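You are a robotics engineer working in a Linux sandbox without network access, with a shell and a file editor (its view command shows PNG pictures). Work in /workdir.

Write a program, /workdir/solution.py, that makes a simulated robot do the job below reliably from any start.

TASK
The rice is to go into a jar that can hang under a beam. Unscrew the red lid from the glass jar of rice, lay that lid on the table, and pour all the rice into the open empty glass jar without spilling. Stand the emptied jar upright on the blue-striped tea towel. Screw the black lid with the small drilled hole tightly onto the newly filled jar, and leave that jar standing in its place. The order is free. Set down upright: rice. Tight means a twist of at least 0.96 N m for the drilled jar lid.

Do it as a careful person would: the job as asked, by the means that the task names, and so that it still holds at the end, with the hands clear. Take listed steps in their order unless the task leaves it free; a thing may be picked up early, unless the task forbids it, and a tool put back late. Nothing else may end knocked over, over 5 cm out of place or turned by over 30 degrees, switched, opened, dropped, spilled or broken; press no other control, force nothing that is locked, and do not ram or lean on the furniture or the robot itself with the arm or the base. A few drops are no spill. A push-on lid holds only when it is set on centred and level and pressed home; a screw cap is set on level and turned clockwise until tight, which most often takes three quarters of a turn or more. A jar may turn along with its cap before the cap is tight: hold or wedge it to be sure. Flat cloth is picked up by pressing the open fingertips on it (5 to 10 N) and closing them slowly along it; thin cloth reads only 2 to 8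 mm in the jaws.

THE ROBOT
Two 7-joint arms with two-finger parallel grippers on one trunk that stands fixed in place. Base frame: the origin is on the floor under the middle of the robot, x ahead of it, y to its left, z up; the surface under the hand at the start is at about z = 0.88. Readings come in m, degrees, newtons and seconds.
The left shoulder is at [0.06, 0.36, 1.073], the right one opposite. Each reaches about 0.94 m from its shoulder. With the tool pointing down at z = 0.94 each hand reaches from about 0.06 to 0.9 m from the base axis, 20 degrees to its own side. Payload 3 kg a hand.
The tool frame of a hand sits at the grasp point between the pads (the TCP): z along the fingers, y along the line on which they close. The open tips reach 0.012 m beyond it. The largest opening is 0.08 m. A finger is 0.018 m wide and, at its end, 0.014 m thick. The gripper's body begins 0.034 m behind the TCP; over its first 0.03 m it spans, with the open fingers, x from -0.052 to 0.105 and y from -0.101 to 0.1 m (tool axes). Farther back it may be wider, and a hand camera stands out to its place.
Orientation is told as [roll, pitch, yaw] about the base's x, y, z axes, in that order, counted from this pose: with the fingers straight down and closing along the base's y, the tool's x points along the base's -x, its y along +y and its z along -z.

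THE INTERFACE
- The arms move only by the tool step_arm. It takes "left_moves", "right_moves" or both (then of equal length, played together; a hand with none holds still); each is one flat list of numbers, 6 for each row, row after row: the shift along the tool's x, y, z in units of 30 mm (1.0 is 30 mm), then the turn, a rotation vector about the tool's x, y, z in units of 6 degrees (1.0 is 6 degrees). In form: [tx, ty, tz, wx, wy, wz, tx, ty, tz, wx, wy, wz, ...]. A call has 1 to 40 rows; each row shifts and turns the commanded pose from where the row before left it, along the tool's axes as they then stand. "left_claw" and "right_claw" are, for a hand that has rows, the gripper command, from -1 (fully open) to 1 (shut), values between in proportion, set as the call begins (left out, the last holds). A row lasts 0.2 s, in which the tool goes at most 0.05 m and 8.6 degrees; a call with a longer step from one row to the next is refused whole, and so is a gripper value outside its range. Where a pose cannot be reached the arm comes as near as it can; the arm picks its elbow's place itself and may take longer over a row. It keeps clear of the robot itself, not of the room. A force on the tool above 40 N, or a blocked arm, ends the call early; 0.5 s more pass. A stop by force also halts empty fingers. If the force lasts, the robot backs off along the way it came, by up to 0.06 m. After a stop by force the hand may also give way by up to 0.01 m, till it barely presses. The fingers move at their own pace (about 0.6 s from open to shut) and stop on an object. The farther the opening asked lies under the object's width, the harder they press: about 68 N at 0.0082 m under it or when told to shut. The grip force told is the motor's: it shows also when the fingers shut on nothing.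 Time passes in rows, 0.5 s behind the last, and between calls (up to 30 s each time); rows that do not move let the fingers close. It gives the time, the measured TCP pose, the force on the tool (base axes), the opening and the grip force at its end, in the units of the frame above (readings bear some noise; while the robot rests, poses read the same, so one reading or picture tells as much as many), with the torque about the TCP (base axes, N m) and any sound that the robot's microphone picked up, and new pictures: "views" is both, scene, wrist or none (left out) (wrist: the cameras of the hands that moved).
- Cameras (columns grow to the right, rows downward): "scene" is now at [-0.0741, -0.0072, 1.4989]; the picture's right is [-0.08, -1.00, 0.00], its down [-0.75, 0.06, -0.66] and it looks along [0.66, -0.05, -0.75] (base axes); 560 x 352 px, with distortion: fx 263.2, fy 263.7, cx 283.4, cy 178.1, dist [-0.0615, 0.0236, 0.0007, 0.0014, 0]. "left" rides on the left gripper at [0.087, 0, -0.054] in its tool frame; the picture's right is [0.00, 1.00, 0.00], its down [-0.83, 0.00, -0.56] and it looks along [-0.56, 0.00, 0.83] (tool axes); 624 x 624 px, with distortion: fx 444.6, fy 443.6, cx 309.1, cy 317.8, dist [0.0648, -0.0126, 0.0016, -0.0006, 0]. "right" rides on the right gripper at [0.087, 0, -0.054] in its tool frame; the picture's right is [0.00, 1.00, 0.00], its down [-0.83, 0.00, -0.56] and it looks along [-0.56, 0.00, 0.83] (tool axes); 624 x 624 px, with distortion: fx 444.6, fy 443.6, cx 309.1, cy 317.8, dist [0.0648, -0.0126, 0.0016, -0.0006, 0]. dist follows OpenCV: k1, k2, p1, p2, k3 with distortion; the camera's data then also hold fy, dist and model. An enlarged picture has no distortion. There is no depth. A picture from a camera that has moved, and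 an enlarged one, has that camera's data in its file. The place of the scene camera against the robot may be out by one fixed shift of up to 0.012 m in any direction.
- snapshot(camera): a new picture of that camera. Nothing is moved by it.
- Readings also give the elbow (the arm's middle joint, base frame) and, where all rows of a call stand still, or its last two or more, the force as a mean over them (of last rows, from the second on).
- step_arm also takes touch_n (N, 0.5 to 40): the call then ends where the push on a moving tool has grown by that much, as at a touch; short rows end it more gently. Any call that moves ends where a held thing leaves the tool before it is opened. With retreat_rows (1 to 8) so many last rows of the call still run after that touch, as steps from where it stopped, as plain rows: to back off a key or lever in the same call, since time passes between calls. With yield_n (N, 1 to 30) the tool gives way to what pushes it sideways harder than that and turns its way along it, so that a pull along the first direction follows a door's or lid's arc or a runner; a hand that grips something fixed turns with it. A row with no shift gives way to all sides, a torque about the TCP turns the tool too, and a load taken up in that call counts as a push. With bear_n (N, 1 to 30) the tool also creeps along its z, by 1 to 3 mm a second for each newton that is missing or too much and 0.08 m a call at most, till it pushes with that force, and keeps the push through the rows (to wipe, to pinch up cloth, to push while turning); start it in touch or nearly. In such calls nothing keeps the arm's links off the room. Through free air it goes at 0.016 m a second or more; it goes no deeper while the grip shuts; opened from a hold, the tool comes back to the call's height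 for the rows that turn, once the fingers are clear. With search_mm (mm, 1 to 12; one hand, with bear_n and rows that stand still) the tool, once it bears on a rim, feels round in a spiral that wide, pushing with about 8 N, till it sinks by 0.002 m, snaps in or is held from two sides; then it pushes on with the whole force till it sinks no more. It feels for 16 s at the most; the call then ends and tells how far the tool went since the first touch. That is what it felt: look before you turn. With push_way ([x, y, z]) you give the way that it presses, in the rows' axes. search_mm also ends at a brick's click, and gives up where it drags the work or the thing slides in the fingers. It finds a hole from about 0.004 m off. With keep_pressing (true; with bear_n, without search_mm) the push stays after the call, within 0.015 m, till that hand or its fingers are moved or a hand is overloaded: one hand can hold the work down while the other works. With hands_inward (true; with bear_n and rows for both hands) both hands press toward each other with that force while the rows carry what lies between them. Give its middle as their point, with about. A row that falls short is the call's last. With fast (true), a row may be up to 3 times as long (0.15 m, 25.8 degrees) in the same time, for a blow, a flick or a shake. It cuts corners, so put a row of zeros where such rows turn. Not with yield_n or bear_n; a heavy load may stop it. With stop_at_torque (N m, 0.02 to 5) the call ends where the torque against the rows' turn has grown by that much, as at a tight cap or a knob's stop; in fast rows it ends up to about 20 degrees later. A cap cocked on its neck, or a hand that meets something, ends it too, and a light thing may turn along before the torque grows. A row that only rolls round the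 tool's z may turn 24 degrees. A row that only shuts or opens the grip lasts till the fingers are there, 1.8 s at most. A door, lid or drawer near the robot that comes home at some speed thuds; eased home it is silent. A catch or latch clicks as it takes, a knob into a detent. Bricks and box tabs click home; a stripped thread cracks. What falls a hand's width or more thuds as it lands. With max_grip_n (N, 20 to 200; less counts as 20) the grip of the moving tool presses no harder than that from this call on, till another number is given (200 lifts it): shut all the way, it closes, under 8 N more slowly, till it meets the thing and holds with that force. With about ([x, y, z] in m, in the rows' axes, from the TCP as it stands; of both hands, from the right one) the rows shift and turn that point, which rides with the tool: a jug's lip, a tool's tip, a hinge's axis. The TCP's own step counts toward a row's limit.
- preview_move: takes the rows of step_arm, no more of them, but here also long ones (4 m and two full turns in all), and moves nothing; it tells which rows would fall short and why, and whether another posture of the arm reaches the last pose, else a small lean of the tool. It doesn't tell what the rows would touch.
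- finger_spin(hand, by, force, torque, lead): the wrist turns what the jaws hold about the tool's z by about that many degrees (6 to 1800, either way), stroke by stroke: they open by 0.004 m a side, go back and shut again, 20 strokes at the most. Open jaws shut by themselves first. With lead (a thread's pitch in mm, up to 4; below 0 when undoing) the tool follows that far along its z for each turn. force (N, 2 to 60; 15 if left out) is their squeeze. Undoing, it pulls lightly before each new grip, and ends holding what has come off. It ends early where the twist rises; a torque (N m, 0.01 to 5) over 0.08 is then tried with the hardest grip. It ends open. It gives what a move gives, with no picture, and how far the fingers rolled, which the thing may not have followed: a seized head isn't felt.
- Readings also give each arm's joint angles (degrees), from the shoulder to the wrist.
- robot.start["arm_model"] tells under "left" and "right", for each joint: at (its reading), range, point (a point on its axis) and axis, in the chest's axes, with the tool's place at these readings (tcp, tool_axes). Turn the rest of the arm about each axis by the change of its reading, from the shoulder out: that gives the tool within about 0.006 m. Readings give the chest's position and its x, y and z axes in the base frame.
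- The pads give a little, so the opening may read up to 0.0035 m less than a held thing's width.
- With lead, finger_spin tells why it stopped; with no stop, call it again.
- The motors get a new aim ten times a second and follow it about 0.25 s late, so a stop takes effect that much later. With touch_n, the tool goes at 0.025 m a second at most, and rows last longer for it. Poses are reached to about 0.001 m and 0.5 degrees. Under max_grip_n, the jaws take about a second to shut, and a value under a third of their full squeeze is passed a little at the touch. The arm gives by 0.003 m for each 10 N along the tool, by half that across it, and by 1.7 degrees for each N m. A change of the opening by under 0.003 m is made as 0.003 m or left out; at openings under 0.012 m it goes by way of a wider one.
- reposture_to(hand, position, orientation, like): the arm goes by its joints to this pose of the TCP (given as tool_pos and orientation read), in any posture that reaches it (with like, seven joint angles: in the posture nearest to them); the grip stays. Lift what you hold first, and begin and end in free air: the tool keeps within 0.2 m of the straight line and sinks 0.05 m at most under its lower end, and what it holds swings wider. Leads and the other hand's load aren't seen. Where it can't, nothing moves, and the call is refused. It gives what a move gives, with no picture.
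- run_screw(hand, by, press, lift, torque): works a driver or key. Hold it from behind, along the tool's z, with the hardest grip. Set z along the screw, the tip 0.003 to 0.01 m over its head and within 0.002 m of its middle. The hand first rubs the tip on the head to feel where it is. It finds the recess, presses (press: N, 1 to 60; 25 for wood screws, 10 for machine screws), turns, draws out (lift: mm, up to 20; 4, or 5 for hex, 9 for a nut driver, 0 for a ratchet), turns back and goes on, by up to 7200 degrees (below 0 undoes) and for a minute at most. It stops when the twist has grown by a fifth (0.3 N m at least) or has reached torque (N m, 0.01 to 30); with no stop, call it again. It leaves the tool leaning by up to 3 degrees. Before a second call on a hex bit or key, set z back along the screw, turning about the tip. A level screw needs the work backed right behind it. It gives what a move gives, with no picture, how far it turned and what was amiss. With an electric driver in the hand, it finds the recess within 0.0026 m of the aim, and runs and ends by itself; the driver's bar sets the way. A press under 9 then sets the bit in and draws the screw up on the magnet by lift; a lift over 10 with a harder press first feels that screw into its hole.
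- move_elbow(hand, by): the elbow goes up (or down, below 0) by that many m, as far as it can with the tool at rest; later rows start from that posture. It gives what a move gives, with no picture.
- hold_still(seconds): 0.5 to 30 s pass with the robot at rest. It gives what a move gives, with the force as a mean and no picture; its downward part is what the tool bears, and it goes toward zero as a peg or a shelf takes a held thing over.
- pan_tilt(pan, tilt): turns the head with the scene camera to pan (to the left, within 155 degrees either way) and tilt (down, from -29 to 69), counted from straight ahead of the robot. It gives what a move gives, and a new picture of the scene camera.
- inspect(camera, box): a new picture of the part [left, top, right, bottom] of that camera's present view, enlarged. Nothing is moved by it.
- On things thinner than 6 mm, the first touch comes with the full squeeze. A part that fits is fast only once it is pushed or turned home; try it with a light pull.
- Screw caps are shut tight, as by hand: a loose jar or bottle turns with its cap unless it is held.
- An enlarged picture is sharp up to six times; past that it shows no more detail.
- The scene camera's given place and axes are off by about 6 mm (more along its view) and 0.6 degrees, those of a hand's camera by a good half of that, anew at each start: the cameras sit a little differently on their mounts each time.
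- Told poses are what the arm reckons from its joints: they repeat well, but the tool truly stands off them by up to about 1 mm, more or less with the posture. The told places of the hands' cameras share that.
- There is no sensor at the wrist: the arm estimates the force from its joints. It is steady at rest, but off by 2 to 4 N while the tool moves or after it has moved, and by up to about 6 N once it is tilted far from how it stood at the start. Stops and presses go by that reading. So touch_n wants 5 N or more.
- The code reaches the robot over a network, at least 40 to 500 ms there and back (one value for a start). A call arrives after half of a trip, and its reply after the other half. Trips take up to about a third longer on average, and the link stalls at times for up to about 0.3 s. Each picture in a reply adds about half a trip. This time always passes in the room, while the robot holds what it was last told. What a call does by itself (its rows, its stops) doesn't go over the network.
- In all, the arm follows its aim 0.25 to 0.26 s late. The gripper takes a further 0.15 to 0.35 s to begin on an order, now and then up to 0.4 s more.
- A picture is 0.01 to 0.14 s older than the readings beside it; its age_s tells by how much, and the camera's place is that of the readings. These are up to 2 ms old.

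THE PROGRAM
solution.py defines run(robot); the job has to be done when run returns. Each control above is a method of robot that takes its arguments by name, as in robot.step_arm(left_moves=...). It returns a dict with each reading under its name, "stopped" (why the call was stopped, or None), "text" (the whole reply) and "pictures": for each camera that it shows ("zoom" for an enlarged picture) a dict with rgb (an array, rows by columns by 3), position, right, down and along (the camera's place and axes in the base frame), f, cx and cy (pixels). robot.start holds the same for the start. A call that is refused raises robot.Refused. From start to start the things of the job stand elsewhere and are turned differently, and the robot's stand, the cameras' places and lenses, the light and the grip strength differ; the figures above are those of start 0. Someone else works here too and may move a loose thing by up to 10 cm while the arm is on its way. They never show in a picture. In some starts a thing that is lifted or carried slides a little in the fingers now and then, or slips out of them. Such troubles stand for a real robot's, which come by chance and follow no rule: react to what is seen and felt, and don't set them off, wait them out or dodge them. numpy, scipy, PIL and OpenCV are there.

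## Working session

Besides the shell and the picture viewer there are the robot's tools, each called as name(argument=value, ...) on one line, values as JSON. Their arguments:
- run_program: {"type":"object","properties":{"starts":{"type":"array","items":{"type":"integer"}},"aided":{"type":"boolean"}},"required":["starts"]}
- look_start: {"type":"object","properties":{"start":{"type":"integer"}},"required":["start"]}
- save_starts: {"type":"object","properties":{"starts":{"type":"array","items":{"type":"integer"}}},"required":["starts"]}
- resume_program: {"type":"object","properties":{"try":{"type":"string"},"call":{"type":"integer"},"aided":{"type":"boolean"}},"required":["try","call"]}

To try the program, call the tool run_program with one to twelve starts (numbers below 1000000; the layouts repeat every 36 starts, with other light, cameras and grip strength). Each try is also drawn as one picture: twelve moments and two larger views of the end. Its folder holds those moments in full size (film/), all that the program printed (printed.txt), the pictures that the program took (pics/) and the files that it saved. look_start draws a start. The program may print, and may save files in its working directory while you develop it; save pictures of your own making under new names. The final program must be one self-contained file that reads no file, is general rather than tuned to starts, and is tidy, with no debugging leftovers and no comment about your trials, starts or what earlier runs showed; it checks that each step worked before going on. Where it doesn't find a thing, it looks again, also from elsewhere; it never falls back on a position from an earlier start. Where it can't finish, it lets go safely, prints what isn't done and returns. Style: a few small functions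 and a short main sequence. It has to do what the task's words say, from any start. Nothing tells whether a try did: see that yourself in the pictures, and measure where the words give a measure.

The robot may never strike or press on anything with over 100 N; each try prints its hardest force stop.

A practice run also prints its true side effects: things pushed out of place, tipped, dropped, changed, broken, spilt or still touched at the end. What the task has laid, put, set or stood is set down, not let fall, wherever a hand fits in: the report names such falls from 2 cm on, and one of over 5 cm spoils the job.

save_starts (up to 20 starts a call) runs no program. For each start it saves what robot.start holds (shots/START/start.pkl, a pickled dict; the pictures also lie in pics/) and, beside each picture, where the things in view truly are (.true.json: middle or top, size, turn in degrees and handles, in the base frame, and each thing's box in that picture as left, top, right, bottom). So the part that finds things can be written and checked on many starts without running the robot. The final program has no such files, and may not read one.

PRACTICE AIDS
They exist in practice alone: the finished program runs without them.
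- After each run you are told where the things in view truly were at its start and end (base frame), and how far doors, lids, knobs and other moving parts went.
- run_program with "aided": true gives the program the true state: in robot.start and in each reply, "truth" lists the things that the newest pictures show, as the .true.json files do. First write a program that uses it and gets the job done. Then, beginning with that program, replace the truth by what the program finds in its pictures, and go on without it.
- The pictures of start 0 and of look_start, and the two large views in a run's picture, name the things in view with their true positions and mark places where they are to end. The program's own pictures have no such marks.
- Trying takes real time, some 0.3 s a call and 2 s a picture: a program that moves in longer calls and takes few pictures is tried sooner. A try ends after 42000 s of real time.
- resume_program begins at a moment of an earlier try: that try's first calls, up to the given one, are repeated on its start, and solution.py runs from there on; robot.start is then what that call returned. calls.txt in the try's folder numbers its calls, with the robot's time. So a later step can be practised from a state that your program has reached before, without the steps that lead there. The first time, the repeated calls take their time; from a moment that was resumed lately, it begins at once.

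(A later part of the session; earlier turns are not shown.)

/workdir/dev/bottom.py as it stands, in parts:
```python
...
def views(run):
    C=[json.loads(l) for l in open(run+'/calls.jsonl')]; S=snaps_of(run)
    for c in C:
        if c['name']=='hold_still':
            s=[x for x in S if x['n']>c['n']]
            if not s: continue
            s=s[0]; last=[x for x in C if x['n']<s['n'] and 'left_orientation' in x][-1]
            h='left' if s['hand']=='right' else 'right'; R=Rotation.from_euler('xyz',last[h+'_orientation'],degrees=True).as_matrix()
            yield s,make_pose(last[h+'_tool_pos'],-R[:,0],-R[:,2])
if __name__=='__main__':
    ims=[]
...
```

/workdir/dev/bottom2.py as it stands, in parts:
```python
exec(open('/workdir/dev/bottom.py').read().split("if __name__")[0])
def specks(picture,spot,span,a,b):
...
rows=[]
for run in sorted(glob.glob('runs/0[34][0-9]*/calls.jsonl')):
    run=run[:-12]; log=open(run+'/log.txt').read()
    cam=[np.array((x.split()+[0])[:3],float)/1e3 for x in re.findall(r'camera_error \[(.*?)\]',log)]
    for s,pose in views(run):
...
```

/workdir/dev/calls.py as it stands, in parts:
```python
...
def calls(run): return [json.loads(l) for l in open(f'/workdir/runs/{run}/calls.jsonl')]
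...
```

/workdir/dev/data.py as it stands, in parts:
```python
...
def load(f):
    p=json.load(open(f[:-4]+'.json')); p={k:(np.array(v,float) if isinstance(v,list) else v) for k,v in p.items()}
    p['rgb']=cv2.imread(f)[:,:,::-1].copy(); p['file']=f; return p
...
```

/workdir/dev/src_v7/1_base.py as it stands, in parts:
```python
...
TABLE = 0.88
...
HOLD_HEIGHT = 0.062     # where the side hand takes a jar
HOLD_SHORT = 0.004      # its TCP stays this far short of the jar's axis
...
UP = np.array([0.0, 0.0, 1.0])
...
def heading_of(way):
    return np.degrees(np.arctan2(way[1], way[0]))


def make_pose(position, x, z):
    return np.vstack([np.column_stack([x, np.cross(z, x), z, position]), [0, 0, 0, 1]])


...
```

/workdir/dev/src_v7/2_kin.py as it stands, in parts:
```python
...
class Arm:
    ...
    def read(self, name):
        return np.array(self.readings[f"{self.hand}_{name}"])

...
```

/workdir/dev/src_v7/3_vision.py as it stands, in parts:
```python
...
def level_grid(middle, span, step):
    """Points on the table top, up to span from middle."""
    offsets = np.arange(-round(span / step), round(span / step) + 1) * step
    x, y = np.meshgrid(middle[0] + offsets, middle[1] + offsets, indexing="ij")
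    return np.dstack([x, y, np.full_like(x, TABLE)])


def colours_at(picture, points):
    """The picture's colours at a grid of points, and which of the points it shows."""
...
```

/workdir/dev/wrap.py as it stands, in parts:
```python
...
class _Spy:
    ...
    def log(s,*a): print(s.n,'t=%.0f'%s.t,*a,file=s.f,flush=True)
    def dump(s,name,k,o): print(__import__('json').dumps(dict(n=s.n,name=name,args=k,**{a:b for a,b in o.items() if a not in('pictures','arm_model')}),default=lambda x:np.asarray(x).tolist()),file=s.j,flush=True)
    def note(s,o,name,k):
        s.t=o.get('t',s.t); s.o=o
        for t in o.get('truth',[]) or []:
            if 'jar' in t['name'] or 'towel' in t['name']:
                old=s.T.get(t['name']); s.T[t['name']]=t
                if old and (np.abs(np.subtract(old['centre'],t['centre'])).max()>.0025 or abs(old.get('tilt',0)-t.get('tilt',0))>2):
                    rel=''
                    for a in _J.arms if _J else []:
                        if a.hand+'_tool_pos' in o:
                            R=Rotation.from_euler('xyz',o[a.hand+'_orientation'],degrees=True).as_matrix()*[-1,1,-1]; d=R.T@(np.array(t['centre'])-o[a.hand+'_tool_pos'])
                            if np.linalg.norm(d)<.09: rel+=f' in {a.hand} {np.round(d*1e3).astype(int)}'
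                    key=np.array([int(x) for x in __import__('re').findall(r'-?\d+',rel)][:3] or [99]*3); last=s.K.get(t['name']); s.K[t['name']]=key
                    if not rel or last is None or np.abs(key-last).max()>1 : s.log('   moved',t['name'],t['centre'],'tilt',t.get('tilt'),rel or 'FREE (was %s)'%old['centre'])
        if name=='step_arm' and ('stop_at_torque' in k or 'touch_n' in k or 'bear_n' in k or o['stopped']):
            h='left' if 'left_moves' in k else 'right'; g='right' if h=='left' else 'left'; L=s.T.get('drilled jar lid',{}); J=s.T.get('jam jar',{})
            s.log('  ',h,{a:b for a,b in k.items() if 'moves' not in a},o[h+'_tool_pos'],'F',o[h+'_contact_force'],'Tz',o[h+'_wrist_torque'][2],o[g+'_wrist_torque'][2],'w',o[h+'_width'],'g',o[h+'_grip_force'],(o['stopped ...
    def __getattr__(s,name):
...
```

run_program(starts=[162,127,128,129,130,131,132,133,134,135], aided=true)

```text
start 162: the program ran to its end; ended at 579 s after 255 calls; force stops 0; side effects: none; picture: runs/047_start162/film.png
truly, at the start (base frame, m): rice jar middle [0.682, -0.052, 0.942], turned -68.0 degrees; jam jar middle [0.754, -0.274, 0.942], turned -151.0 degrees; tea towel middle [0.758, 0.333, 0.881], its own corners [[0.537, 0.295, 0.882], [0.707, 0.122, 0.881], [0.969, 0.371, 0.882], [0.799, 0.544, 0.882]], 100% lying open
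truly, at the end (base frame, m): rice jar middle [0.75, 0.341, 0.943], turned -14.0 degrees; jam jar middle [0.754, -0.274, 0.942], turned -150.0 degrees; tea towel middle [0.758, 0.333, 0.881], its own corners [[0.537, 0.295, 0.882], [0.707, 0.122, 0.881], [0.969, 0.371, 0.882], [0.799, 0.544, 0.882]], 100% lying open
Done.

start 127: the program ran to its end; ended at 490 s after 245 calls; force stops 0; side effects: none; picture: runs/047_start127/film.png
truly, at the start (base frame, m): rice jar middle [0.291, 0.006, 0.942], turned 73.0 degrees; jam jar middle [0.468, -0.077, 0.942], turned -170.0 degrees; tea towel middle [0.722, 0.2, 0.881], its own corners [[0.538, 0.329, 0.882], [0.536, 0.086, 0.881], [0.897, 0.077, 0.882], [0.9, 0.32, 0.882]], 100% lying open; jar lid middle [0.291, 0.006, 1.001], turned 73.0 degrees
truly, at the end (base frame, m): rice jar middle [0.723, 0.207, 0.943], turned 165.0 degrees; jam jar middle [0.468, -0.076, 0.942], turned -172.0 degrees; tea towel middle [0.722, 0.2, 0.881], its own corners [[0.538, 0.329, 0.882], [0.536, 0.086, 0.881], [0.897, 0.077, 0.882], [0.9, 0.32, 0.882]], 100% lying open; gear slider middle [0.614, -0.59, 1.133], slid to 0.0 (shut 0.0, open 0.01); drill driver chuck middle [0.663, -0.505, 1.098], turned to 0.0 degrees (shut 0.0, open 360.0); drill driver direction switch middle [0.618, -0.576, 1.062], slid to 0.004 (shut -0.004, open 0.004); drill driver middle [0.61, -0.586, 1.017], turned 55.0 degrees
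truly, parts that move: drill driver chuck turns from 0 (shut) to 360 (open) degrees: 0 at the start, 0 to 0 on the way, 0 at the end; drill driver trigger slides from 0 (shut) to 9 (open) mm: -0 at the start, -0 to -0 on the way, -0 at the end; gear slider slides from 0 (shut) to 10 (open) mm: 0 at the start, 0 to 0 on the way, 0 at the end; drill driver direction switch slides from -4 (shut) to 4 (open) mm: 4 at the start, 4 to 4 on the way, 4 at the end; drill driver battery release turns from 0 (shut) to 10 (open) degrees: -0 at the start, -0 to -0 on the way, -0 at the end
Done.

start 128: the program ran to its end; ended at 430 s after 232 calls; force stops 0; side effects: none; picture: runs/047_start128/film.png
truly, at the start (base frame, m): rice jar middle [0.466, -0.343, 0.942], turned 27.0 degrees; jam jar middle [0.494, -0.016, 0.942], turned 42.0 degrees; tea towel middle [0.722, 0.2, 0.881], its own corners [[0.538, 0.329, 0.882], [0.536, 0.086, 0.881], [0.897, 0.077, 0.882], [0.9, 0.32, 0.882]], 100% lying open; drill driver chuck middle [0.663, -0.505, 1.098], turned to 0.0 degrees (shut 0.0, open 360.0); drill driver direction switch middle [0.618, -0.576, 1.062], slid to 0.004 (shut -0.004, open 0.004); jar lid middle [0.466, -0.343, 1.001], turned 27.0 degrees; drill driver trigger middle [0.63, -0.563, 1.043], slid to -0.0 (shut 0.0, open 0.009); drill driver middle [0.61, -0.586, 1.017], turned 55.0 degrees; wood screw middle [0.564, -0.399, 0.887], turned 16.0 degrees; wood screw middle [0.553, -0.4, 0.887], turned -29.0 degrees; wood screw middle [0.579, -0.4, 0.887], turned -19.0 degrees; wood screw middle [0.597, -0.399, 0.887], turned 166.0 degrees; wood screw middle [0.607, -0.4, 0.887], turned -149.0 degrees; screw tin middle [0.58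, -0.4, 0.888], turned -90.0 degrees; drilled jar lid middle [0.39, 0.14, 0.885], turned -90.0 degrees; drill driver battery release middle [0.652, -0.524, 0.91], turned to -0.0 degrees (shut 0.0, open 10.0)
truly, at the end (base frame, m): rice jar middle [0.722, 0.216, 0.943], turned 85.0 degrees; jam jar middle [0.493, -0.016, 0.942], turned 41.0 degrees; tea towel middle [0.722, 0.2, 0.881], its own corners [[0.538, 0.329, 0.882], [0.536, 0.086, 0.881], [0.897, 0.077, 0.882], [0.9, 0.32, 0.882]], 100% lying open; gear slider middle [0.614, -0.59, 1.133], slid to 0.0 (shut 0.0, open 0.01); drill driver chuck middle [0.663, -0.505, 1.098], turned to 0.0 degrees (shut 0.0, open 360.0); drill driver direction switch middle [0.618, -0.576, 1.062], slid to 0.004 (shut -0.004, open 0.004); drill driver middle [0.61, -0.586, 1.017], turned 55.0 degrees; drill driver trigger middle [0.63, -0.563, 1.043], slid to -0.0 (shut 0.0, open 0.009)
truly, parts that move: drill driver chuck turns from 0 (shut) to 360 (open) degrees: 0 at the start, 0 to 0 on the way, 0 at the end; drill driver direction switch slides from -4 (shut) to 4 (open) mm: 4 at the start, 4 to 4 on the way, 4 at the end; drill driver trigger slides from 0 (shut) to 9 (open) mm: -0 at the start, -0 to -0 on the way, -0 at the end; drill driver battery release turns from 0 (shut) to 10 (open) degrees: -0 at the start, -0 to -0 on the way, -0 at the end; gear slider slides from 0 (shut) to 10 (open) mm: 0 at the start, 0 to 0 on the way, 0 at the end
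Done.

start 129: the program ran to its end; ended at 522 s after 264 calls; force stops 0; side effects: none; picture: runs/047_start129/film.png
truly, at the start (base frame, m): rice jar middle [0.245, -0.262, 0.942], turned 179.0 degrees; jam jar middle [0.43, -0.161, 0.942], turned 90.0 degrees; tea towel middle [0.672, 0.2, 0.881], its own corners [[0.488, 0.329, 0.882], [0.486, 0.086, 0.881], [0.847, 0.077, 0.882], [0.85, 0.32, 0.882]], 100% lying open; drill driver chuck middle [0.613, -0.505, 1.098], turned to 0.0 degrees (shut 0.0, open 360.0); gear slider middle [0.564, -0.59, 1.133], slid to 0.0 (shut 0.0, open 0.01); jar lid middle [0.245, -0.262, 1.001], turned 179.0 degrees; drill driver direction switch middle [0.568, -0.576, 1.062], slid to 0.004 (shut -0.004, open 0.004); drill driver trigger middle [0.58, -0.563, 1.043], slid to -0.0 (shut 0.0, open 0.009); drill driver middle [0.56, -0.586, 1.017], turned 55.0 degrees; drilled jar lid middle [0.34, 0.14, 0.885], turned -90.0 degrees; timber block middle [0.54, -0.21, 0.902], turned -86.0 degrees; wood screw middle [0.514, -0.399, 0.887], turned 16.0 degrees; wood screw middle [0.503, -0.4, 0.887], turned -29.0 degrees; wood screw middle [0.529, -0.4, 0.887], turned -19.0 degrees; wood screw middle [0.547, -0.399, 0.887], turned 166.0 degrees; screw tin middle [0.53, -0.4, 0.888], turned -90.0 degrees
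truly, at the end (base frame, m): rice jar middle [0.677, 0.204, 0.943], turned -150.0 degrees; jam jar middle [0.429, -0.162, 0.942], turned 88.0 degrees; tea towel middle [0.672, 0.2, 0.881], its own corners [[0.488, 0.329, 0.882], [0.486, 0.086, 0.881], [0.847, 0.077, 0.882], [0.85, 0.32, 0.882]], 100% lying open; gear slider middle [0.564, -0.59, 1.133], slid to 0.0 (shut 0.0, open 0.01); drill driver chuck middle [0.613, -0.505, 1.098], turned to 0.0 degrees (shut 0.0, open 360.0); drill driver direction switch middle [0.568, -0.576, 1.062], slid to 0.004 (shut -0.004, open 0.004); drill driver middle [0.56, -0.586, 1.017], turned 55.0 degrees; drill driver trigger middle [0.58, -0.563, 1.043], slid to -0.0 (shut 0.0, open 0.009); battery pack middle [0.574, -0.573, 0.906], turned 53.0 degrees; drill driver battery release middle [0.602, -0.524, 0.91], turned to -0.0 degrees (shut 0.0, open 10.0)
truly, parts that move: drill driver chuck turns from 0 (shut) to 360 (open) degrees: 0 at the start, 0 to 0 on the way, 0 at the end; gear slider slides from 0 (shut) to 10 (open) mm: 0 at the start, 0 to 0 on the way, 0 at the end; drill driver direction switch slides from -4 (shut) to 4 (open) mm: 4 at the start, 4 to 4 on the way, 4 at the end; drill driver trigger slides from 0 (shut) to 9 (open) mm: -0 at the start, -0 to -0 on the way, -0 at the end; drill driver battery release turns from 0 (shut) to 10 (open) degrees: -0 at the start, -0 to -0 on the way, -0 at the end
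Done.

start 130: the program ran to its end; ended at 531 s after 270 calls; force stops 0; side effects: none; picture: runs/047_start130/film.png
truly, at the start (base frame, m): rice jar middle [0.29, -0.276, 0.942], turned 48.0 degrees; jam jar middle [0.249, -0.009, 0.942], turned -158.0 degrees; tea towel middle [0.672, 0.149, 0.881], its own corners [[0.488, 0.279, 0.882], [0.486, 0.036, 0.881], [0.847, 0.027, 0.882], [0.85, 0.27, 0.882]], 100% lying open; drill driver chuck middle [0.613, -0.555, 1.098], turned to 0.0 degrees (shut 0.0, open 360.0); drill driver trigger middle [0.58, -0.613, 1.043], slid to -0.0 (shut 0.0, open 0.009); drill driver middle [0.56, -0.636, 1.017], turned 55.0 degrees; jar lid middle [0.29, -0.276, 1.001], turned 48.0 degrees; timber block middle [0.54, -0.26, 0.902], turned -86.0 degrees
truly, at the end (base frame, m): rice jar middle [0.677, 0.157, 0.943], turned 107.0 degrees; jam jar middle [0.246, -0.007, 0.942], turned -158.0 degrees; tea towel middle [0.672, 0.149, 0.881], its own corners [[0.488, 0.279, 0.882], [0.486, 0.036, 0.881], [0.847, 0.027, 0.882], [0.85, 0.27, 0.882]], 100% lying open; gear slider middle [0.564, -0.641, 1.133], slid to 0.0 (shut 0.0, open 0.01); drill driver chuck middle [0.613, -0.555, 1.098], turned to 0.0 degrees (shut 0.0, open 360.0); drill driver direction switch middle [0.567, -0.626, 1.062], slid to 0.004 (shut -0.004, open 0.004); drill driver middle [0.56, -0.636, 1.017], turned 55.0 degrees; drill driver trigger middle [0.58, -0.613, 1.043], slid to -0.0 (shut 0.0, open 0.009); drill driver battery release middle [0.602, -0.574, 0.91], turned to -0.0 degrees (shut 0.0, open 10.0)
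truly, parts that move: drill driver chuck turns from 0 (shut) to 360 (open) degrees: 0 at the start, 0 to 0 on the way, 0 at the end; drill driver trigger slides from 0 (shut) to 9 (open) mm: -0 at the start, -0 to -0 on the way, -0 at the end; drill driver battery release turns from 0 (shut) to 10 (open) degrees: -0 at the start, -0 to -0 on the way, -0 at the end; gear slider slides from 0 (shut) to 10 (open) mm: 0 at the start, 0 to 0 on the way, 0 at the end; drill driver direction switch slides from -4 (shut) to 4 (open) mm: 4 at the start, 4 to 4 on the way, 4 at the end
Done.

start 131: the program ran to its end; ended at 509 s after 244 calls; force stops 0; side effects: none; picture: runs/047_start131/film.png
truly, at the start (base frame, m): rice jar middle [0.376, -0.255, 0.942], turned -150.0 degrees; jam jar middle [0.355, 0.027, 0.942], turned 4.0 degrees; tea towel middle [0.672, 0.199, 0.881], its own corners [[0.488, 0.329, 0.882], [0.486, 0.086, 0.881], [0.847, 0.077, 0.882], [0.85, 0.32, 0.882]], 100% lying open; jar lid middle [0.376, -0.255, 1.001], turned -150.0 degrees; drill driver chuck middle [0.613, -0.505, 1.098], turned to 0.0 degrees (shut 0.0, open 360.0)
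truly, at the end (base frame, m): rice jar middle [0.672, 0.214, 0.943], turned -149.0 degrees; jam jar middle [0.355, 0.028, 0.942], turned 2.0 degrees; tea towel middle [0.672, 0.199, 0.881], its own corners [[0.488, 0.329, 0.882], [0.486, 0.086, 0.881], [0.847, 0.077, 0.882], [0.85, 0.32, 0.882]], 100% lying open; gear slider middle [0.564, -0.591, 1.133], slid to 0.0 (shut 0.0, open 0.01); drill driver chuck middle [0.613, -0.505, 1.098], turned to 0.0 degrees (shut 0.0, open 360.0); drill driver direction switch middle [0.567, -0.576, 1.062], slid to 0.004 (shut -0.004, open 0.004); drill driver middle [0.56, -0.586, 1.017], turned 55.0 degrees; drill driver trigger middle [0.58, -0.563, 1.043], slid to -0.0 (shut 0.0, open 0.009); battery pack middle [0.574, -0.573, 0.906], turned 53.0 degrees; drill driver battery release middle [0.602, -0.524, 0.91], turned to -0.0 degrees (shut 0.0, open 10.0)
truly, parts that move: drill driver chuck turns from 0 (shut) to 360 (open) degrees: 0 at the start, 0 to 0 on the way, 0 at the end; gear slider slides from 0 (shut) to 10 (open) mm: 0 at the start, 0 to 0 on the way, 0 at the end; drill driver direction switch slides from -4 (shut) to 4 (open) mm: 4 at the start, 4 to 4 on the way, 4 at the end; drill driver trigger slides from 0 (shut) to 9 (open) mm: -0 at the start, -0 to -0 on the way, -0 at the end; drill driver battery release turns from 0 (shut) to 10 (open) degrees: -0 at the start, -0 to -0 on the way, -0 at the end
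Done.

start 132: the program ran to its end; ended at 475 s after 250 calls; force stops 0; side effects: none; picture: runs/047_start132/film.png
truly, at the start (base frame, m): rice jar middle [0.369, -0.204, 0.942], turned -122.0 degrees; jam jar middle [0.333, 0.15, 0.942], turned -107.0 degrees; tea towel middle [0.772, 0.299, 0.881], its own corners [[0.588, 0.429, 0.882], [0.586, 0.186, 0.881], [0.947, 0.177, 0.882], [0.95, 0.42, 0.882]], 100% lying open; jar lid middle [0.369, -0.204, 1.001], turned -122.0 degrees; drilled jar lid middle [0.44, 0.24, 0.885], turned -90.0 degrees
truly, at the end (base frame, m): rice jar middle [0.773, 0.305, 0.943], turned -64.0 degrees; jam jar middle [0.331, 0.153, 0.942], turned -100.0 degrees; tea towel middle [0.772, 0.299, 0.881], its own corners [[0.588, 0.429, 0.882], [0.586, 0.186, 0.881], [0.947, 0.177, 0.882], [0.95, 0.42, 0.882]], 100% lying open; gear slider middle [0.664, -0.491, 1.133], slid to 0.0 (shut 0.0, open 0.01); drill driver direction switch middle [0.667, -0.476, 1.062], slid to 0.004 (shut -0.004, open 0.004); drill driver middle [0.66, -0.486, 1.017], turned 55.0 degrees; drill driver chuck middle [0.713, -0.405, 1.098], turned to 0.0 degrees (shut 0.0, open 360.0); drill driver trigger middle [0.68, -0.463, 1.043], slid to -0.0 (shut 0.0, open 0.009)
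truly, parts that move: drill driver chuck turns from 0 (shut) to 360 (open) degrees: 0 at the start, 0 to 0 on the way, 0 at the end; drill driver trigger slides from 0 (shut) to 9 (open) mm: -0 at the start, -0 to -0 on the way, -0 at the end; gear slider slides from 0 (shut) to 10 (open) mm: 0 at the start, 0 to 0 on the way, 0 at the end; drill driver direction switch slides from -4 (shut) to 4 (open) mm: 4 at the start, 4 to 4 on the way, 4 at the end
Done.

start 133: the program ran to its end; ended at 455 s after 238 calls; force stops 0; side effects: none; picture: runs/047_start133/film.png
truly, at the start (base frame, m): rice jar middle [0.298, -0.297, 0.942], turned 25.0 degrees; jam jar middle [0.518, 0.094, 0.942], turned -51.0 degrees; tea towel middle [0.672, 0.3, 0.881], its own corners [[0.488, 0.429, 0.882], [0.486, 0.186, 0.881], [0.847, 0.177, 0.882], [0.85, 0.42, 0.882]], 100% lying open; drill driver chuck middle [0.613, -0.405, 1.098], turned to 0.0 degrees (shut 0.0, open 360.0); jar lid middle [0.298, -0.297, 1.001], turned 25.0 degrees
truly, at the end (base frame, m): rice jar middle [0.669, 0.303, 0.943], turned 60.0 degrees; jam jar middle [0.52, 0.09, 0.942], turned -44.0 degrees; tea towel middle [0.672, 0.3, 0.881], its own corners [[0.488, 0.429, 0.882], [0.486, 0.186, 0.881], [0.847, 0.177, 0.882], [0.85, 0.42, 0.882]], 100% lying open; gear slider middle [0.564, -0.49, 1.133], slid to 0.0 (shut 0.0, open 0.01); drill driver direction switch middle [0.568, -0.476, 1.062], slid to 0.004 (shut -0.004, open 0.004); drill driver middle [0.56, -0.486, 1.017], turned 55.0 degrees; drill driver chuck middle [0.613, -0.405, 1.098], turned to 0.0 degrees (shut 0.0, open 360.0); drill driver trigger middle [0.58, -0.463, 1.043], slid to -0.0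 (shut 0.0, open 0.009)
truly, parts that move: drill driver chuck turns from 0 (shut) to 360 (open) degrees: 0 at the start, 0 to 0 on the way, 0 at the end; drill driver trigger slides from 0 (shut) to 9 (open) mm: -0 at the start, -0 to -0 on the way, -0 at the end; gear slider slides from 0 (shut) to 10 (open) mm: 0 at the start, 0 to 0 on the way, 0 at the end; drill driver direction switch slides from -4 (shut) to 4 (open) mm: 4 at the start, 4 to 4 on the way, 4 at the end; drill driver battery release turns from 0 (shut) to 10 (open) degrees: -0 at the start, -0 to -0 on the way, -0 at the end
Done.

start 134: the program ran to its end; ended at 458 s after 243 calls; force stops 0; side effects: none; picture: runs/047_start134/film.png
truly, at the start (base frame, m): rice jar middle [0.252, -0.206, 0.942], turned -98.0 degrees; jam jar middle [0.382, 0.126, 0.942], turned -112.0 degrees; tea towel middle [0.672, 0.299, 0.881], its own corners [[0.488, 0.429, 0.882], [0.486, 0.186, 0.881], [0.847, 0.177, 0.882], [0.85, 0.42, 0.882]], 100% lying open; drill driver chuck middle [0.613, -0.405, 1.098], turned to 0.0 degrees (shut 0.0, open 360.0); drilled jar lid middle [0.34, 0.24, 0.885], turned -90.0 degrees; gear slider middle [0.564, -0.491, 1.133], slid to 0.0 (shut 0.0, open 0.01); jar lid middle [0.252, -0.206, 1.001], turned -98.0 degrees
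truly, at the end (base frame, m): rice jar middle [0.672, 0.316, 0.943], turned 51.0 degrees; jam jar middle [0.381, 0.126, 0.942], turned -114.0 degrees; tea towel middle [0.672, 0.299, 0.881], its own corners [[0.488, 0.429, 0.882], [0.486, 0.186, 0.881], [0.847, 0.177, 0.882], [0.85, 0.42, 0.882]], 100% lying open; gear slider middle [0.564, -0.491, 1.133], slid to 0.0 (shut 0.0, open 0.01); drill driver direction switch middle [0.567, -0.476, 1.062], slid to 0.004 (shut -0.004, open 0.004); drill driver middle [0.56, -0.486, 1.017], turned 55.0 degrees; drill driver chuck middle [0.613, -0.405, 1.098], turned to 0.0 degrees (shut 0.0, open 360.0); drill driver trigger middle [0.58, -0.463, 1.043], slid to -0.0 (shut 0.0, open 0.009)
truly, parts that move: drill driver chuck turns from 0 (shut) to 360 (open) degrees: 0 at the start, 0 to 0 on the way, 0 at the end; gear slider slides from 0 (shut) to 10 (open) mm: 0 at the start, 0 to 0 on the way, 0 at the end; drill driver direction switch slides from -4 (shut) to 4 (open) mm: 4 at the start, 4 to 4 on the way, 4 at the end; drill driver trigger slides from 0 (shut) to 9 (open) mm: -0 at the start, -0 to -0 on the way, -0 at the end; drill driver battery release turns from 0 (shut) to 10 (open) degrees: -0 at the start, -0 to -0 on the way, -0 at the end
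Done.

start 135: the program ran to its end; ended at 628 s after 253 calls; force stops 0; side effects: none; picture: runs/047_start135/film.png
truly, at the start (base frame, m): rice jar middle [0.356, -0.315, 0.942], turned 128.0 degrees; jam jar middle [0.361, -0.1, 0.942], turned 68.0 degrees; tea towel middle [0.672, 0.299, 0.881], its own corners [[0.488, 0.429, 0.882], [0.486, 0.186, 0.881], [0.847, 0.177, 0.882], [0.85, 0.42, 0.882]], 100% lying open; drill driver chuck middle [0.613, -0.405, 1.098], turned to 0.0 degrees (shut 0.0, open 360.0); gear slider middle [0.564, -0.491, 1.133], slid to 0.0 (shut 0.0, open 0.01); drill driver direction switch middle [0.567, -0.476, 1.062], slid to 0.004 (shut -0.004, open 0.004); jar lid middle [0.356, -0.315, 1.001], turned 128.0 degrees; drill driver trigger middle [0.58, -0.463, 1.043], slid to -0.0 (shut 0.0, open 0.009); drill driver middle [0.56, -0.486, 1.017], turned 55.0 degrees; wood screw middle [0.503, -0.3, 0.887], turned -29.0 degrees; wood screw middle [0.514, -0.3, 0.887], turned 16.0 degrees; wood screw middle [0.528, -0.301, 0.887], turned -19.0 degrees; wood screw middle [0.546, -0.299, 0.887], turned 166.0 degrees; screw tin middle [0.53, -0.3, 0.888], turned -90.0 degrees; wood screw middle [0.557, -0.301, 0.887], turned -149.0 degrees; drill driver battery release middle [0.602, -0.424, 0.91], turned to -0.0 degrees (shut 0.0, open 10.0)
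truly, at the end (base frame, m): rice jar middle [0.668, 0.307, 0.943], turned 157.0 degrees; jam jar middle [0.359, -0.103, 0.942], turned 66.0 degrees; tea towel middle [0.672, 0.299, 0.881], its own corners [[0.488, 0.429, 0.882], [0.486, 0.186, 0.881], [0.847, 0.177, 0.882], [0.85, 0.42, 0.882]], 100% lying open; gear slider middle [0.564, -0.491, 1.133], slid to 0.0 (shut 0.0, open 0.01); drill driver middle [0.56, -0.486, 1.017], turned 55.0 degrees; drill driver chuck middle [0.613, -0.405, 1.098], turned to 0.0 degrees (shut 0.0, open 360.0); drill driver trigger middle [0.58, -0.463, 1.043], slid to -0.0 (shut 0.0, open 0.009)
truly, parts that move: drill driver chuck turns from 0 (shut) to 360 (open) degrees: 0 at the start, 0 to 0 on the way, 0 at the end; gear slider slides from 0 (shut) to 10 (open) mm: 0 at the start, 0 to 0 on the way, 0 at the end; drill driver direction switch slides from -4 (shut) to 4 (open) mm: 4 at the start, 4 to 4 on the way, 4 at the end; drill driver trigger slides from 0 (shut) to 9 (open) mm: -0 at the start, -0 to -0 on the way, -0 at the end; drill driver battery release turns from 0 (shut) to 10 (open) degrees: -0 at the start, -0 to -0 on the way, -0 at the end
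Done.
```

```bash
cd /workdir; cp -r src dev/src_v7; grep -c hold_still runs/047_*/calls.txt | tr '\n' ' '; python3 dev/sum.py 047 | grep -v "cam \|slips" | cut -c1-170; python3 dev/left.py $(ls runs | grep "^047\|^044_start147\|^044_start136")
```

```text
runs/047_start127/calls.txt:1 runs/047_start128/calls.txt:1 runs/047_start129/calls.txt:1 runs/047_start130/calls.txt:1 runs/047_start131/calls.txt:1 runs/047_start132/calls.txt:1 runs/047_start133/calls.txt:1 runs/047_start134/calls.txt:1 runs/047_start135/calls.txt:1 runs/047_start162/calls.txt:1 == 047_start127 ['241', 't=481']
   223 t=446    right [0.4668, -0.0761, 1.0082] F [-1.3, -1.6, 0.4] Tz -0.07 -0.32 w 0.0669 g 67.7 ight hand): the torque grew by the amount asked; the commanded pose is 
== 047_start128 ['230', 't=426']
   215 t=399    right [0.4934, -0.0144, 1.0071] F [-1.6, -2.3, 0.5] Tz 0.04 -0.19 w 0.0663 g 63.7 ight hand): the torque grew by the amount asked; the commanded pose is n
== 047_start129 ['260', 't=514']
   83 t=131 shift rice jar  
   242 t=481    right [0.4296, -0.1619, 1.008] F [0.2, -2.0, -0.5] Tz 0.19 0.47 w 0.068 g 67.3 ight hand): the torque grew by the amount asked; the commanded pose is now 
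== 047_start130 ['266', 't=524']
   87 t=141 shift rice jar  
   210 t=418    right [0.2462, -0.0077, 1.0126] F [-0.9, -0.1, 0.4] Tz 0.19 0.0 w 0.0685 g 67.6 ght hand): it sank and bears again, or is held from two sides; the command
   248 t=494    right [0.2461, -0.0062, 1.0076] F [0.1, -0.7, 2.2] Tz 0.26 -0.46 w 0.068 g 67.9 ight hand): the torque grew by the amount asked; the commanded pose is now
== 047_start131 ['242', 't=503']
   225 t=472    right [0.3559, 0.0287, 1.0073] F [-2.1, -0.8, -0.8] Tz -0.18 0.83 w 0.0665 g 63.6 ight hand): the torque grew by the amount asked; the commanded pose is n
== 047_start132 ['248', 't=471']
   195 t=367    right [0.3363, 0.1538, 1.0137] F [-4.3, 1.7, 7.9] Tz 0.17 0.04 w 0.0685 g 67.9  lid -90.0 [0.337, 0.154, 1.006] jar -97.0
   232 t=442    right [0.3313, 0.1535, 1.0079] F [-2.5, -0.9, 0.8] Tz 0.25 -0.14 w 0.0682 g 68.3 ight hand): the torque grew by the amount asked; the commanded pose is no
== 047_start133 ['234', 't=449']
   182 t=347    right [0.5204, 0.0874, 1.0131] F [2.2, 5.9, 8.2] Tz 0.06 -0.09 w 0.0684 g 68.0  lid -117.0 [0.52, 0.088, 1.005] jar -42.0
   217 t=420    right [0.519, 0.0908, 1.0079] F [1.7, 1.5, 0.4] Tz -0.15 0.24 w 0.0684 g 68.0 ight hand): the torque grew by the amount asked; the commanded pose is now t
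== 047_start134 ['241', 't=454']
   225 t=426    right [0.3814, 0.1267, 1.008] F [1.2, 0.1, -0.7] Tz 0.06 0.07 w 0.068 g 68.1 ight hand): the torque grew by the amount asked; the commanded pose is now th
== 047_start135 ['251', 't=622']
   81 t=162 shift rice jar  
   197 t=489    right [0.3594, -0.102, 1.0137] F [-0.9, -1.7, 1.7] Tz -0.18 -0.01 w 0.0684 g 68.4 ght hand): it sank and bears again, or is held from two sides; the comma
   235 t=585    right [0.3598, -0.1031, 1.0076] F [-1.9, -0.3, 3.6] Tz -0.31 -0.12 w 0.0665 g 63.5 ight hand): the torque grew by the amount asked; the commanded pose is 
== 047_start162 ['253', 't=574']
   77 t=136 shift second jar  
   189 t=431    left [0.5553, -0.0766, 1.0178] F [-3.3, 2.6, 6.8] Tz 0.11 -0.11 w 0.0659 g 66.2  lid -45.0 [0.555, -0.077, 1.005] jar -148.0
   222 t=507    right [0.5556, -0.0738, 1.0074] F [0.0, -0.5, -1.4] Tz -0.09 0.26 w 0.0664 g 61.6 ight hand): the torque grew by the amount asked; the commanded pose is n
   236 t=536 shift second jar  
```

View /workdir/dev/v.png

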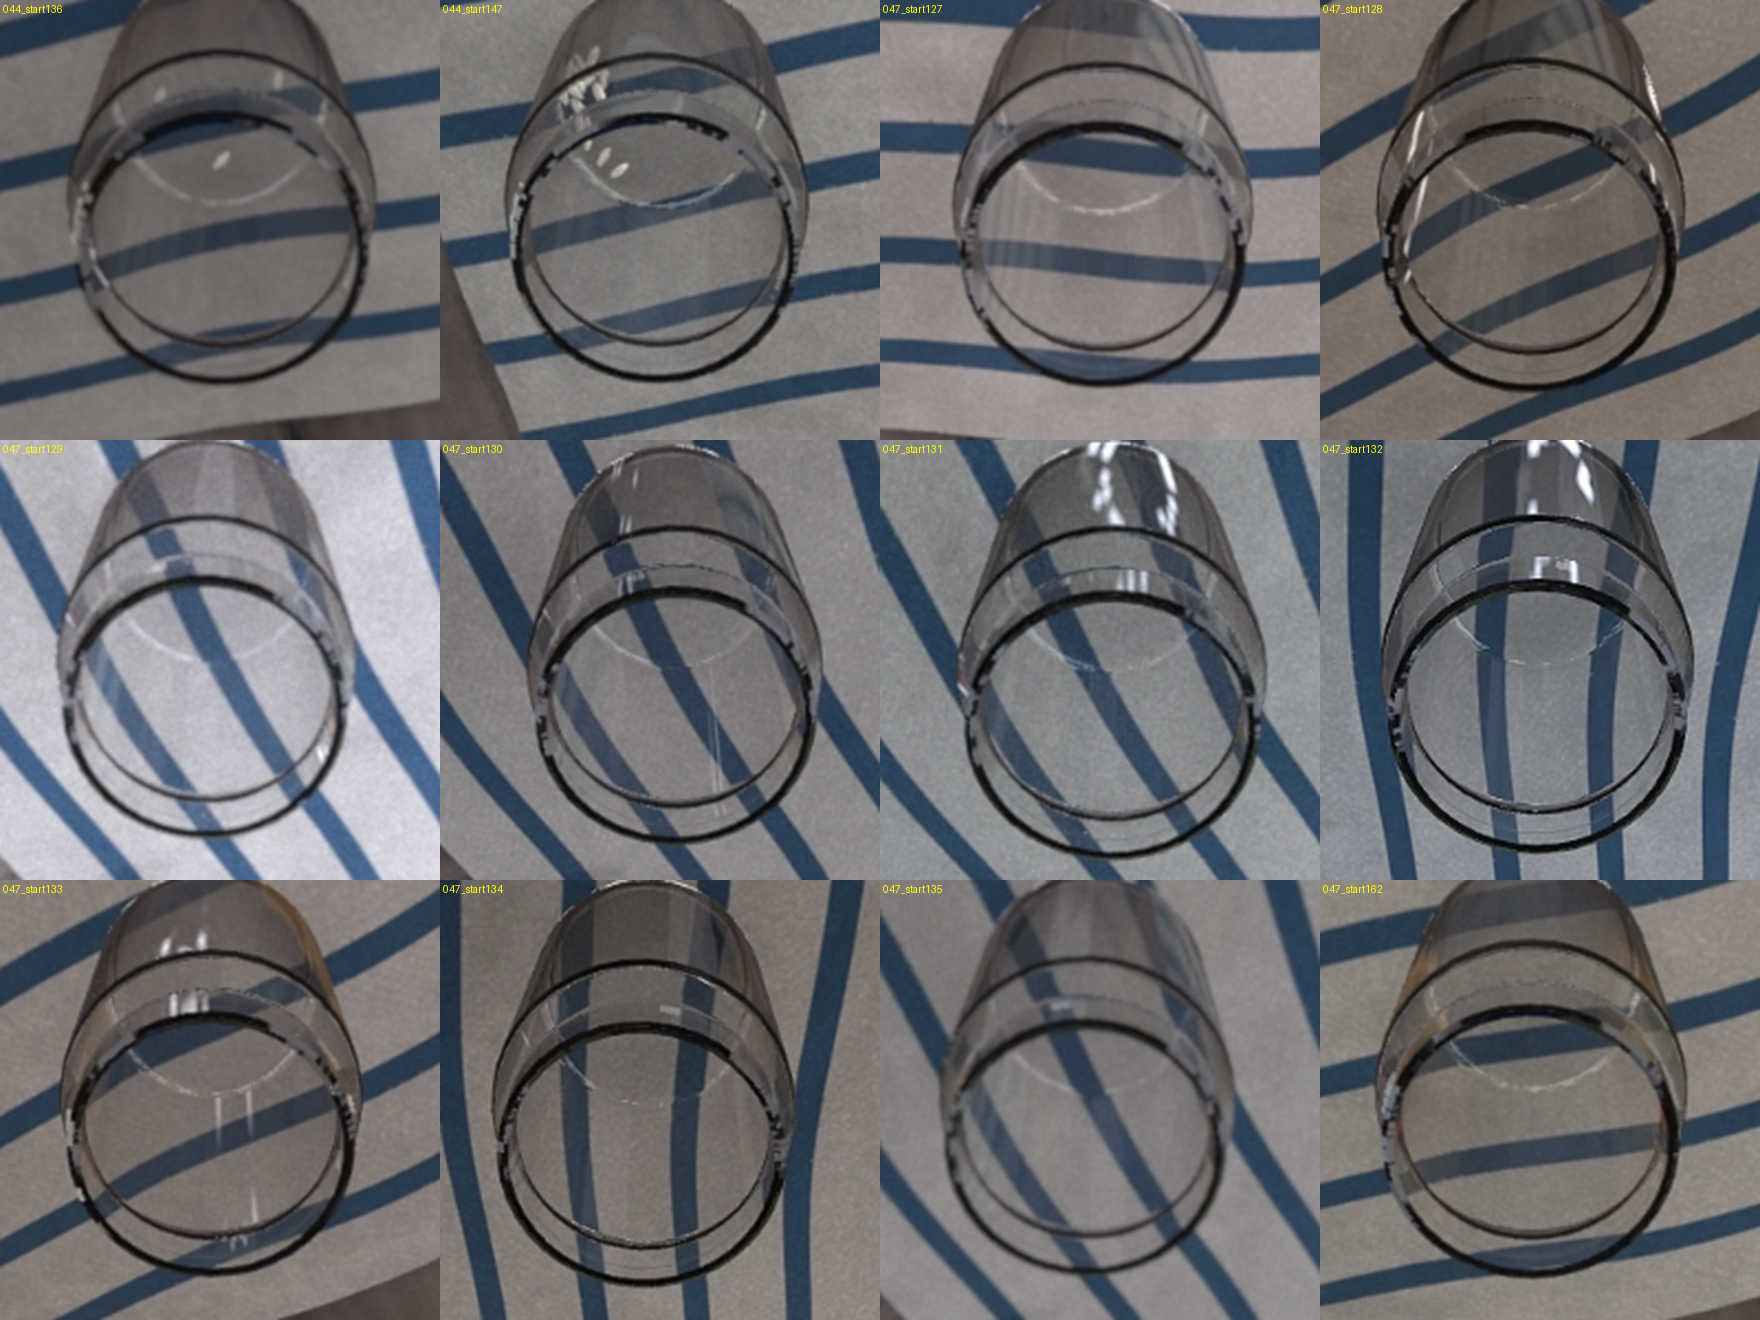

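```bash
cd /workdir; cat > dev/bottom3.py <<'E'
exec(open('/workdir/dev/bottom.py').read().split("if __name__")[0])
D=[]
for run in sorted(glob.glob('runs/0[34][0-9]*/calls.jsonl')):
    run=run[:-12]; log=open(run+'/log.txt').read()
    cam=[np.array((x.split()+[0])[:3],float)/1e3 for x in re.findall(r'camera_error \[(.*?)\]',log)]
    C=[json.loads(l) for l in open(run+'/calls.jsonl')]
    for k,(s,pose) in enumerate(views(run)):
        if k or not cam: continue
        p=load(s['file']); p['position']=p['position']-s['pose'][:3,:3]@cam[-2:][s['hand']=='right']
        xy=np.array(s['truth']['jam jar']['centre'][:2]); side=np.sign(pose[:2,1]@(xy-pose[:2,3])); h='left' if s['hand']=='right' else 'right'
        c=[c for c in C if c['name']=='hold_still'][0]; T=s['truth']['rice jar']
        rel=(np.linalg.inv(pose)@[*T['centre'],1])[:3]*1e3
        b=(pose@[-HOLD_HEIGHT+.004,side*.022,HOLD_SHORT,1])[:3]
        D.append(dict(run=run[5:],crop=colours_at(p,level_grid(b,.02,.0005)+(b[2]-TABLE)*UP)[0],w=c[h+'_width'],g=c[h+'_grip_force'],side=side,h=h,rel=rel,yaw=(T['yaw']-heading_of(pose[:3,2]))))
pickle.dump(D,open('dev/bottoms.pkl','wb'))
for d in sorted(D,key=lambda d:-d['w'])[:30]: print(d['run'],d['h'],d['side'],d['w'],d['g'],np.round(d['rel'],1),round(d['yaw']%30),round(d['yaw']%360))
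ims=[]
for d in D:
    im=cv2.resize(np.uint8(np.clip(d['crop']*1.3,0,255)),(130,130)); cv2.putText(im,d['run'].replace('start',''),(2,12),0,.45,(255,255,0)); ims.append(im)
while len(ims)%12: ims.append(0*ims[0])
cv2.imwrite('dev/v.png',np.vstack([np.hstack(ims[i:i+12]) for i in range(0,len(ims),12)])[...,::-1])
E
python3 dev/bottom3.py
```

```text
031_start65 left 1.0 0.0728 63.3 [-7.9  1.   0.3] 15 315
031_start39 left -1.0 0.0704 66.8 [1.1 0.2 5.1] 27 117
033_start82 left 1.0 0.0703 67.4 [2.4 0.  3.7] 25 145
043_start118 left 1.0 0.0703 66.8 [ 1.1 -0.   4.5] 29 149
030_start41 left 1.0 0.0702 66.9 [0.1 0.5 3.4] 2 2
033_start80 left 1.0 0.0702 67.3 [ 2.5 -0.2  3.2] 5 335
034_start95 left 1.0 0.0702 67.3 [0.7 0.  4.2] 30 240
035_start105 left 1.0 0.0702 67.1 [ 0.5 -0.4  5.3] 0 150
039_start111 left -1.0 0.0702 67.0 [0.8 0.8 4. ] 27 117
039_start112 left 1.0 0.0702 66.9 [0.6 0.4 5.1] 29 29
043_start111 left -1.0 0.0702 67.2 [0.4 0.5 3.5] 27 117
047_start131 right -1.0 0.0702 66.9 [ 1.3 -0.3  4.8] 30 120
047_start132 left 1.0 0.0702 67.0 [ 0.8 -0.3  3.2] 28 358
031_start49 left 1.0 0.0701 67.2 [-0.2  0.6  5.8] 2 272
031_start51 left 1.0 0.0701 66.8 [ 0.5 -0.7  3.3] 1 61
032_start76 left 1.0 0.0701 67.3 [ 0.1 -0.8  5.2] 29 29
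034_start96 left 1.0 0.0701 67.4 [ 0.9 -0.   4.2] 28 358
044_start123 left 1.0 0.0701 66.7 [-10.8   0.3   3.1] 25 25
047_start130 left 1.0 0.0701 66.7 [1.2 0.8 3.7] 2 182
033_start83 left 1.0 0.0699 66.6 [1.  0.5 4.1] 5 215
035_start106 left 1.0 0.0699 67.2 [0.5 0.3 3. ] 25 265
043_start119 left 1.0 0.0699 67.4 [ 1.2 -0.3  3.9] 5 155
043_start121 left 1.0 0.0699 64.9 [ 3.7 -0.1  3.4] 5 305
044_start147 left -1.0 0.0699 66.3 [ 0.  -0.6  4.5] 26 116
047_start128 left 1.0 0.0699 65.1 [6.4 0.1 3. ] 25 55
047_start135 left 1.0 0.0698 67.3 [-0.1 -0.1  4.4] 24 114
030_start62 left 1.0 0.0695 66.0 [ 1.1 -0.4  4.7] 7 307
031_start54 left 1.0 0.0695 67.0 [-0.1 -0.4  6.2] 8 38
034_start91 left 1.0 0.0695 68.4 [-35.4  -0.2   4.3] 15 225
035_start104 left 1.0 0.0695 64.2 [0.6 0.5 0.9] 10 70
```

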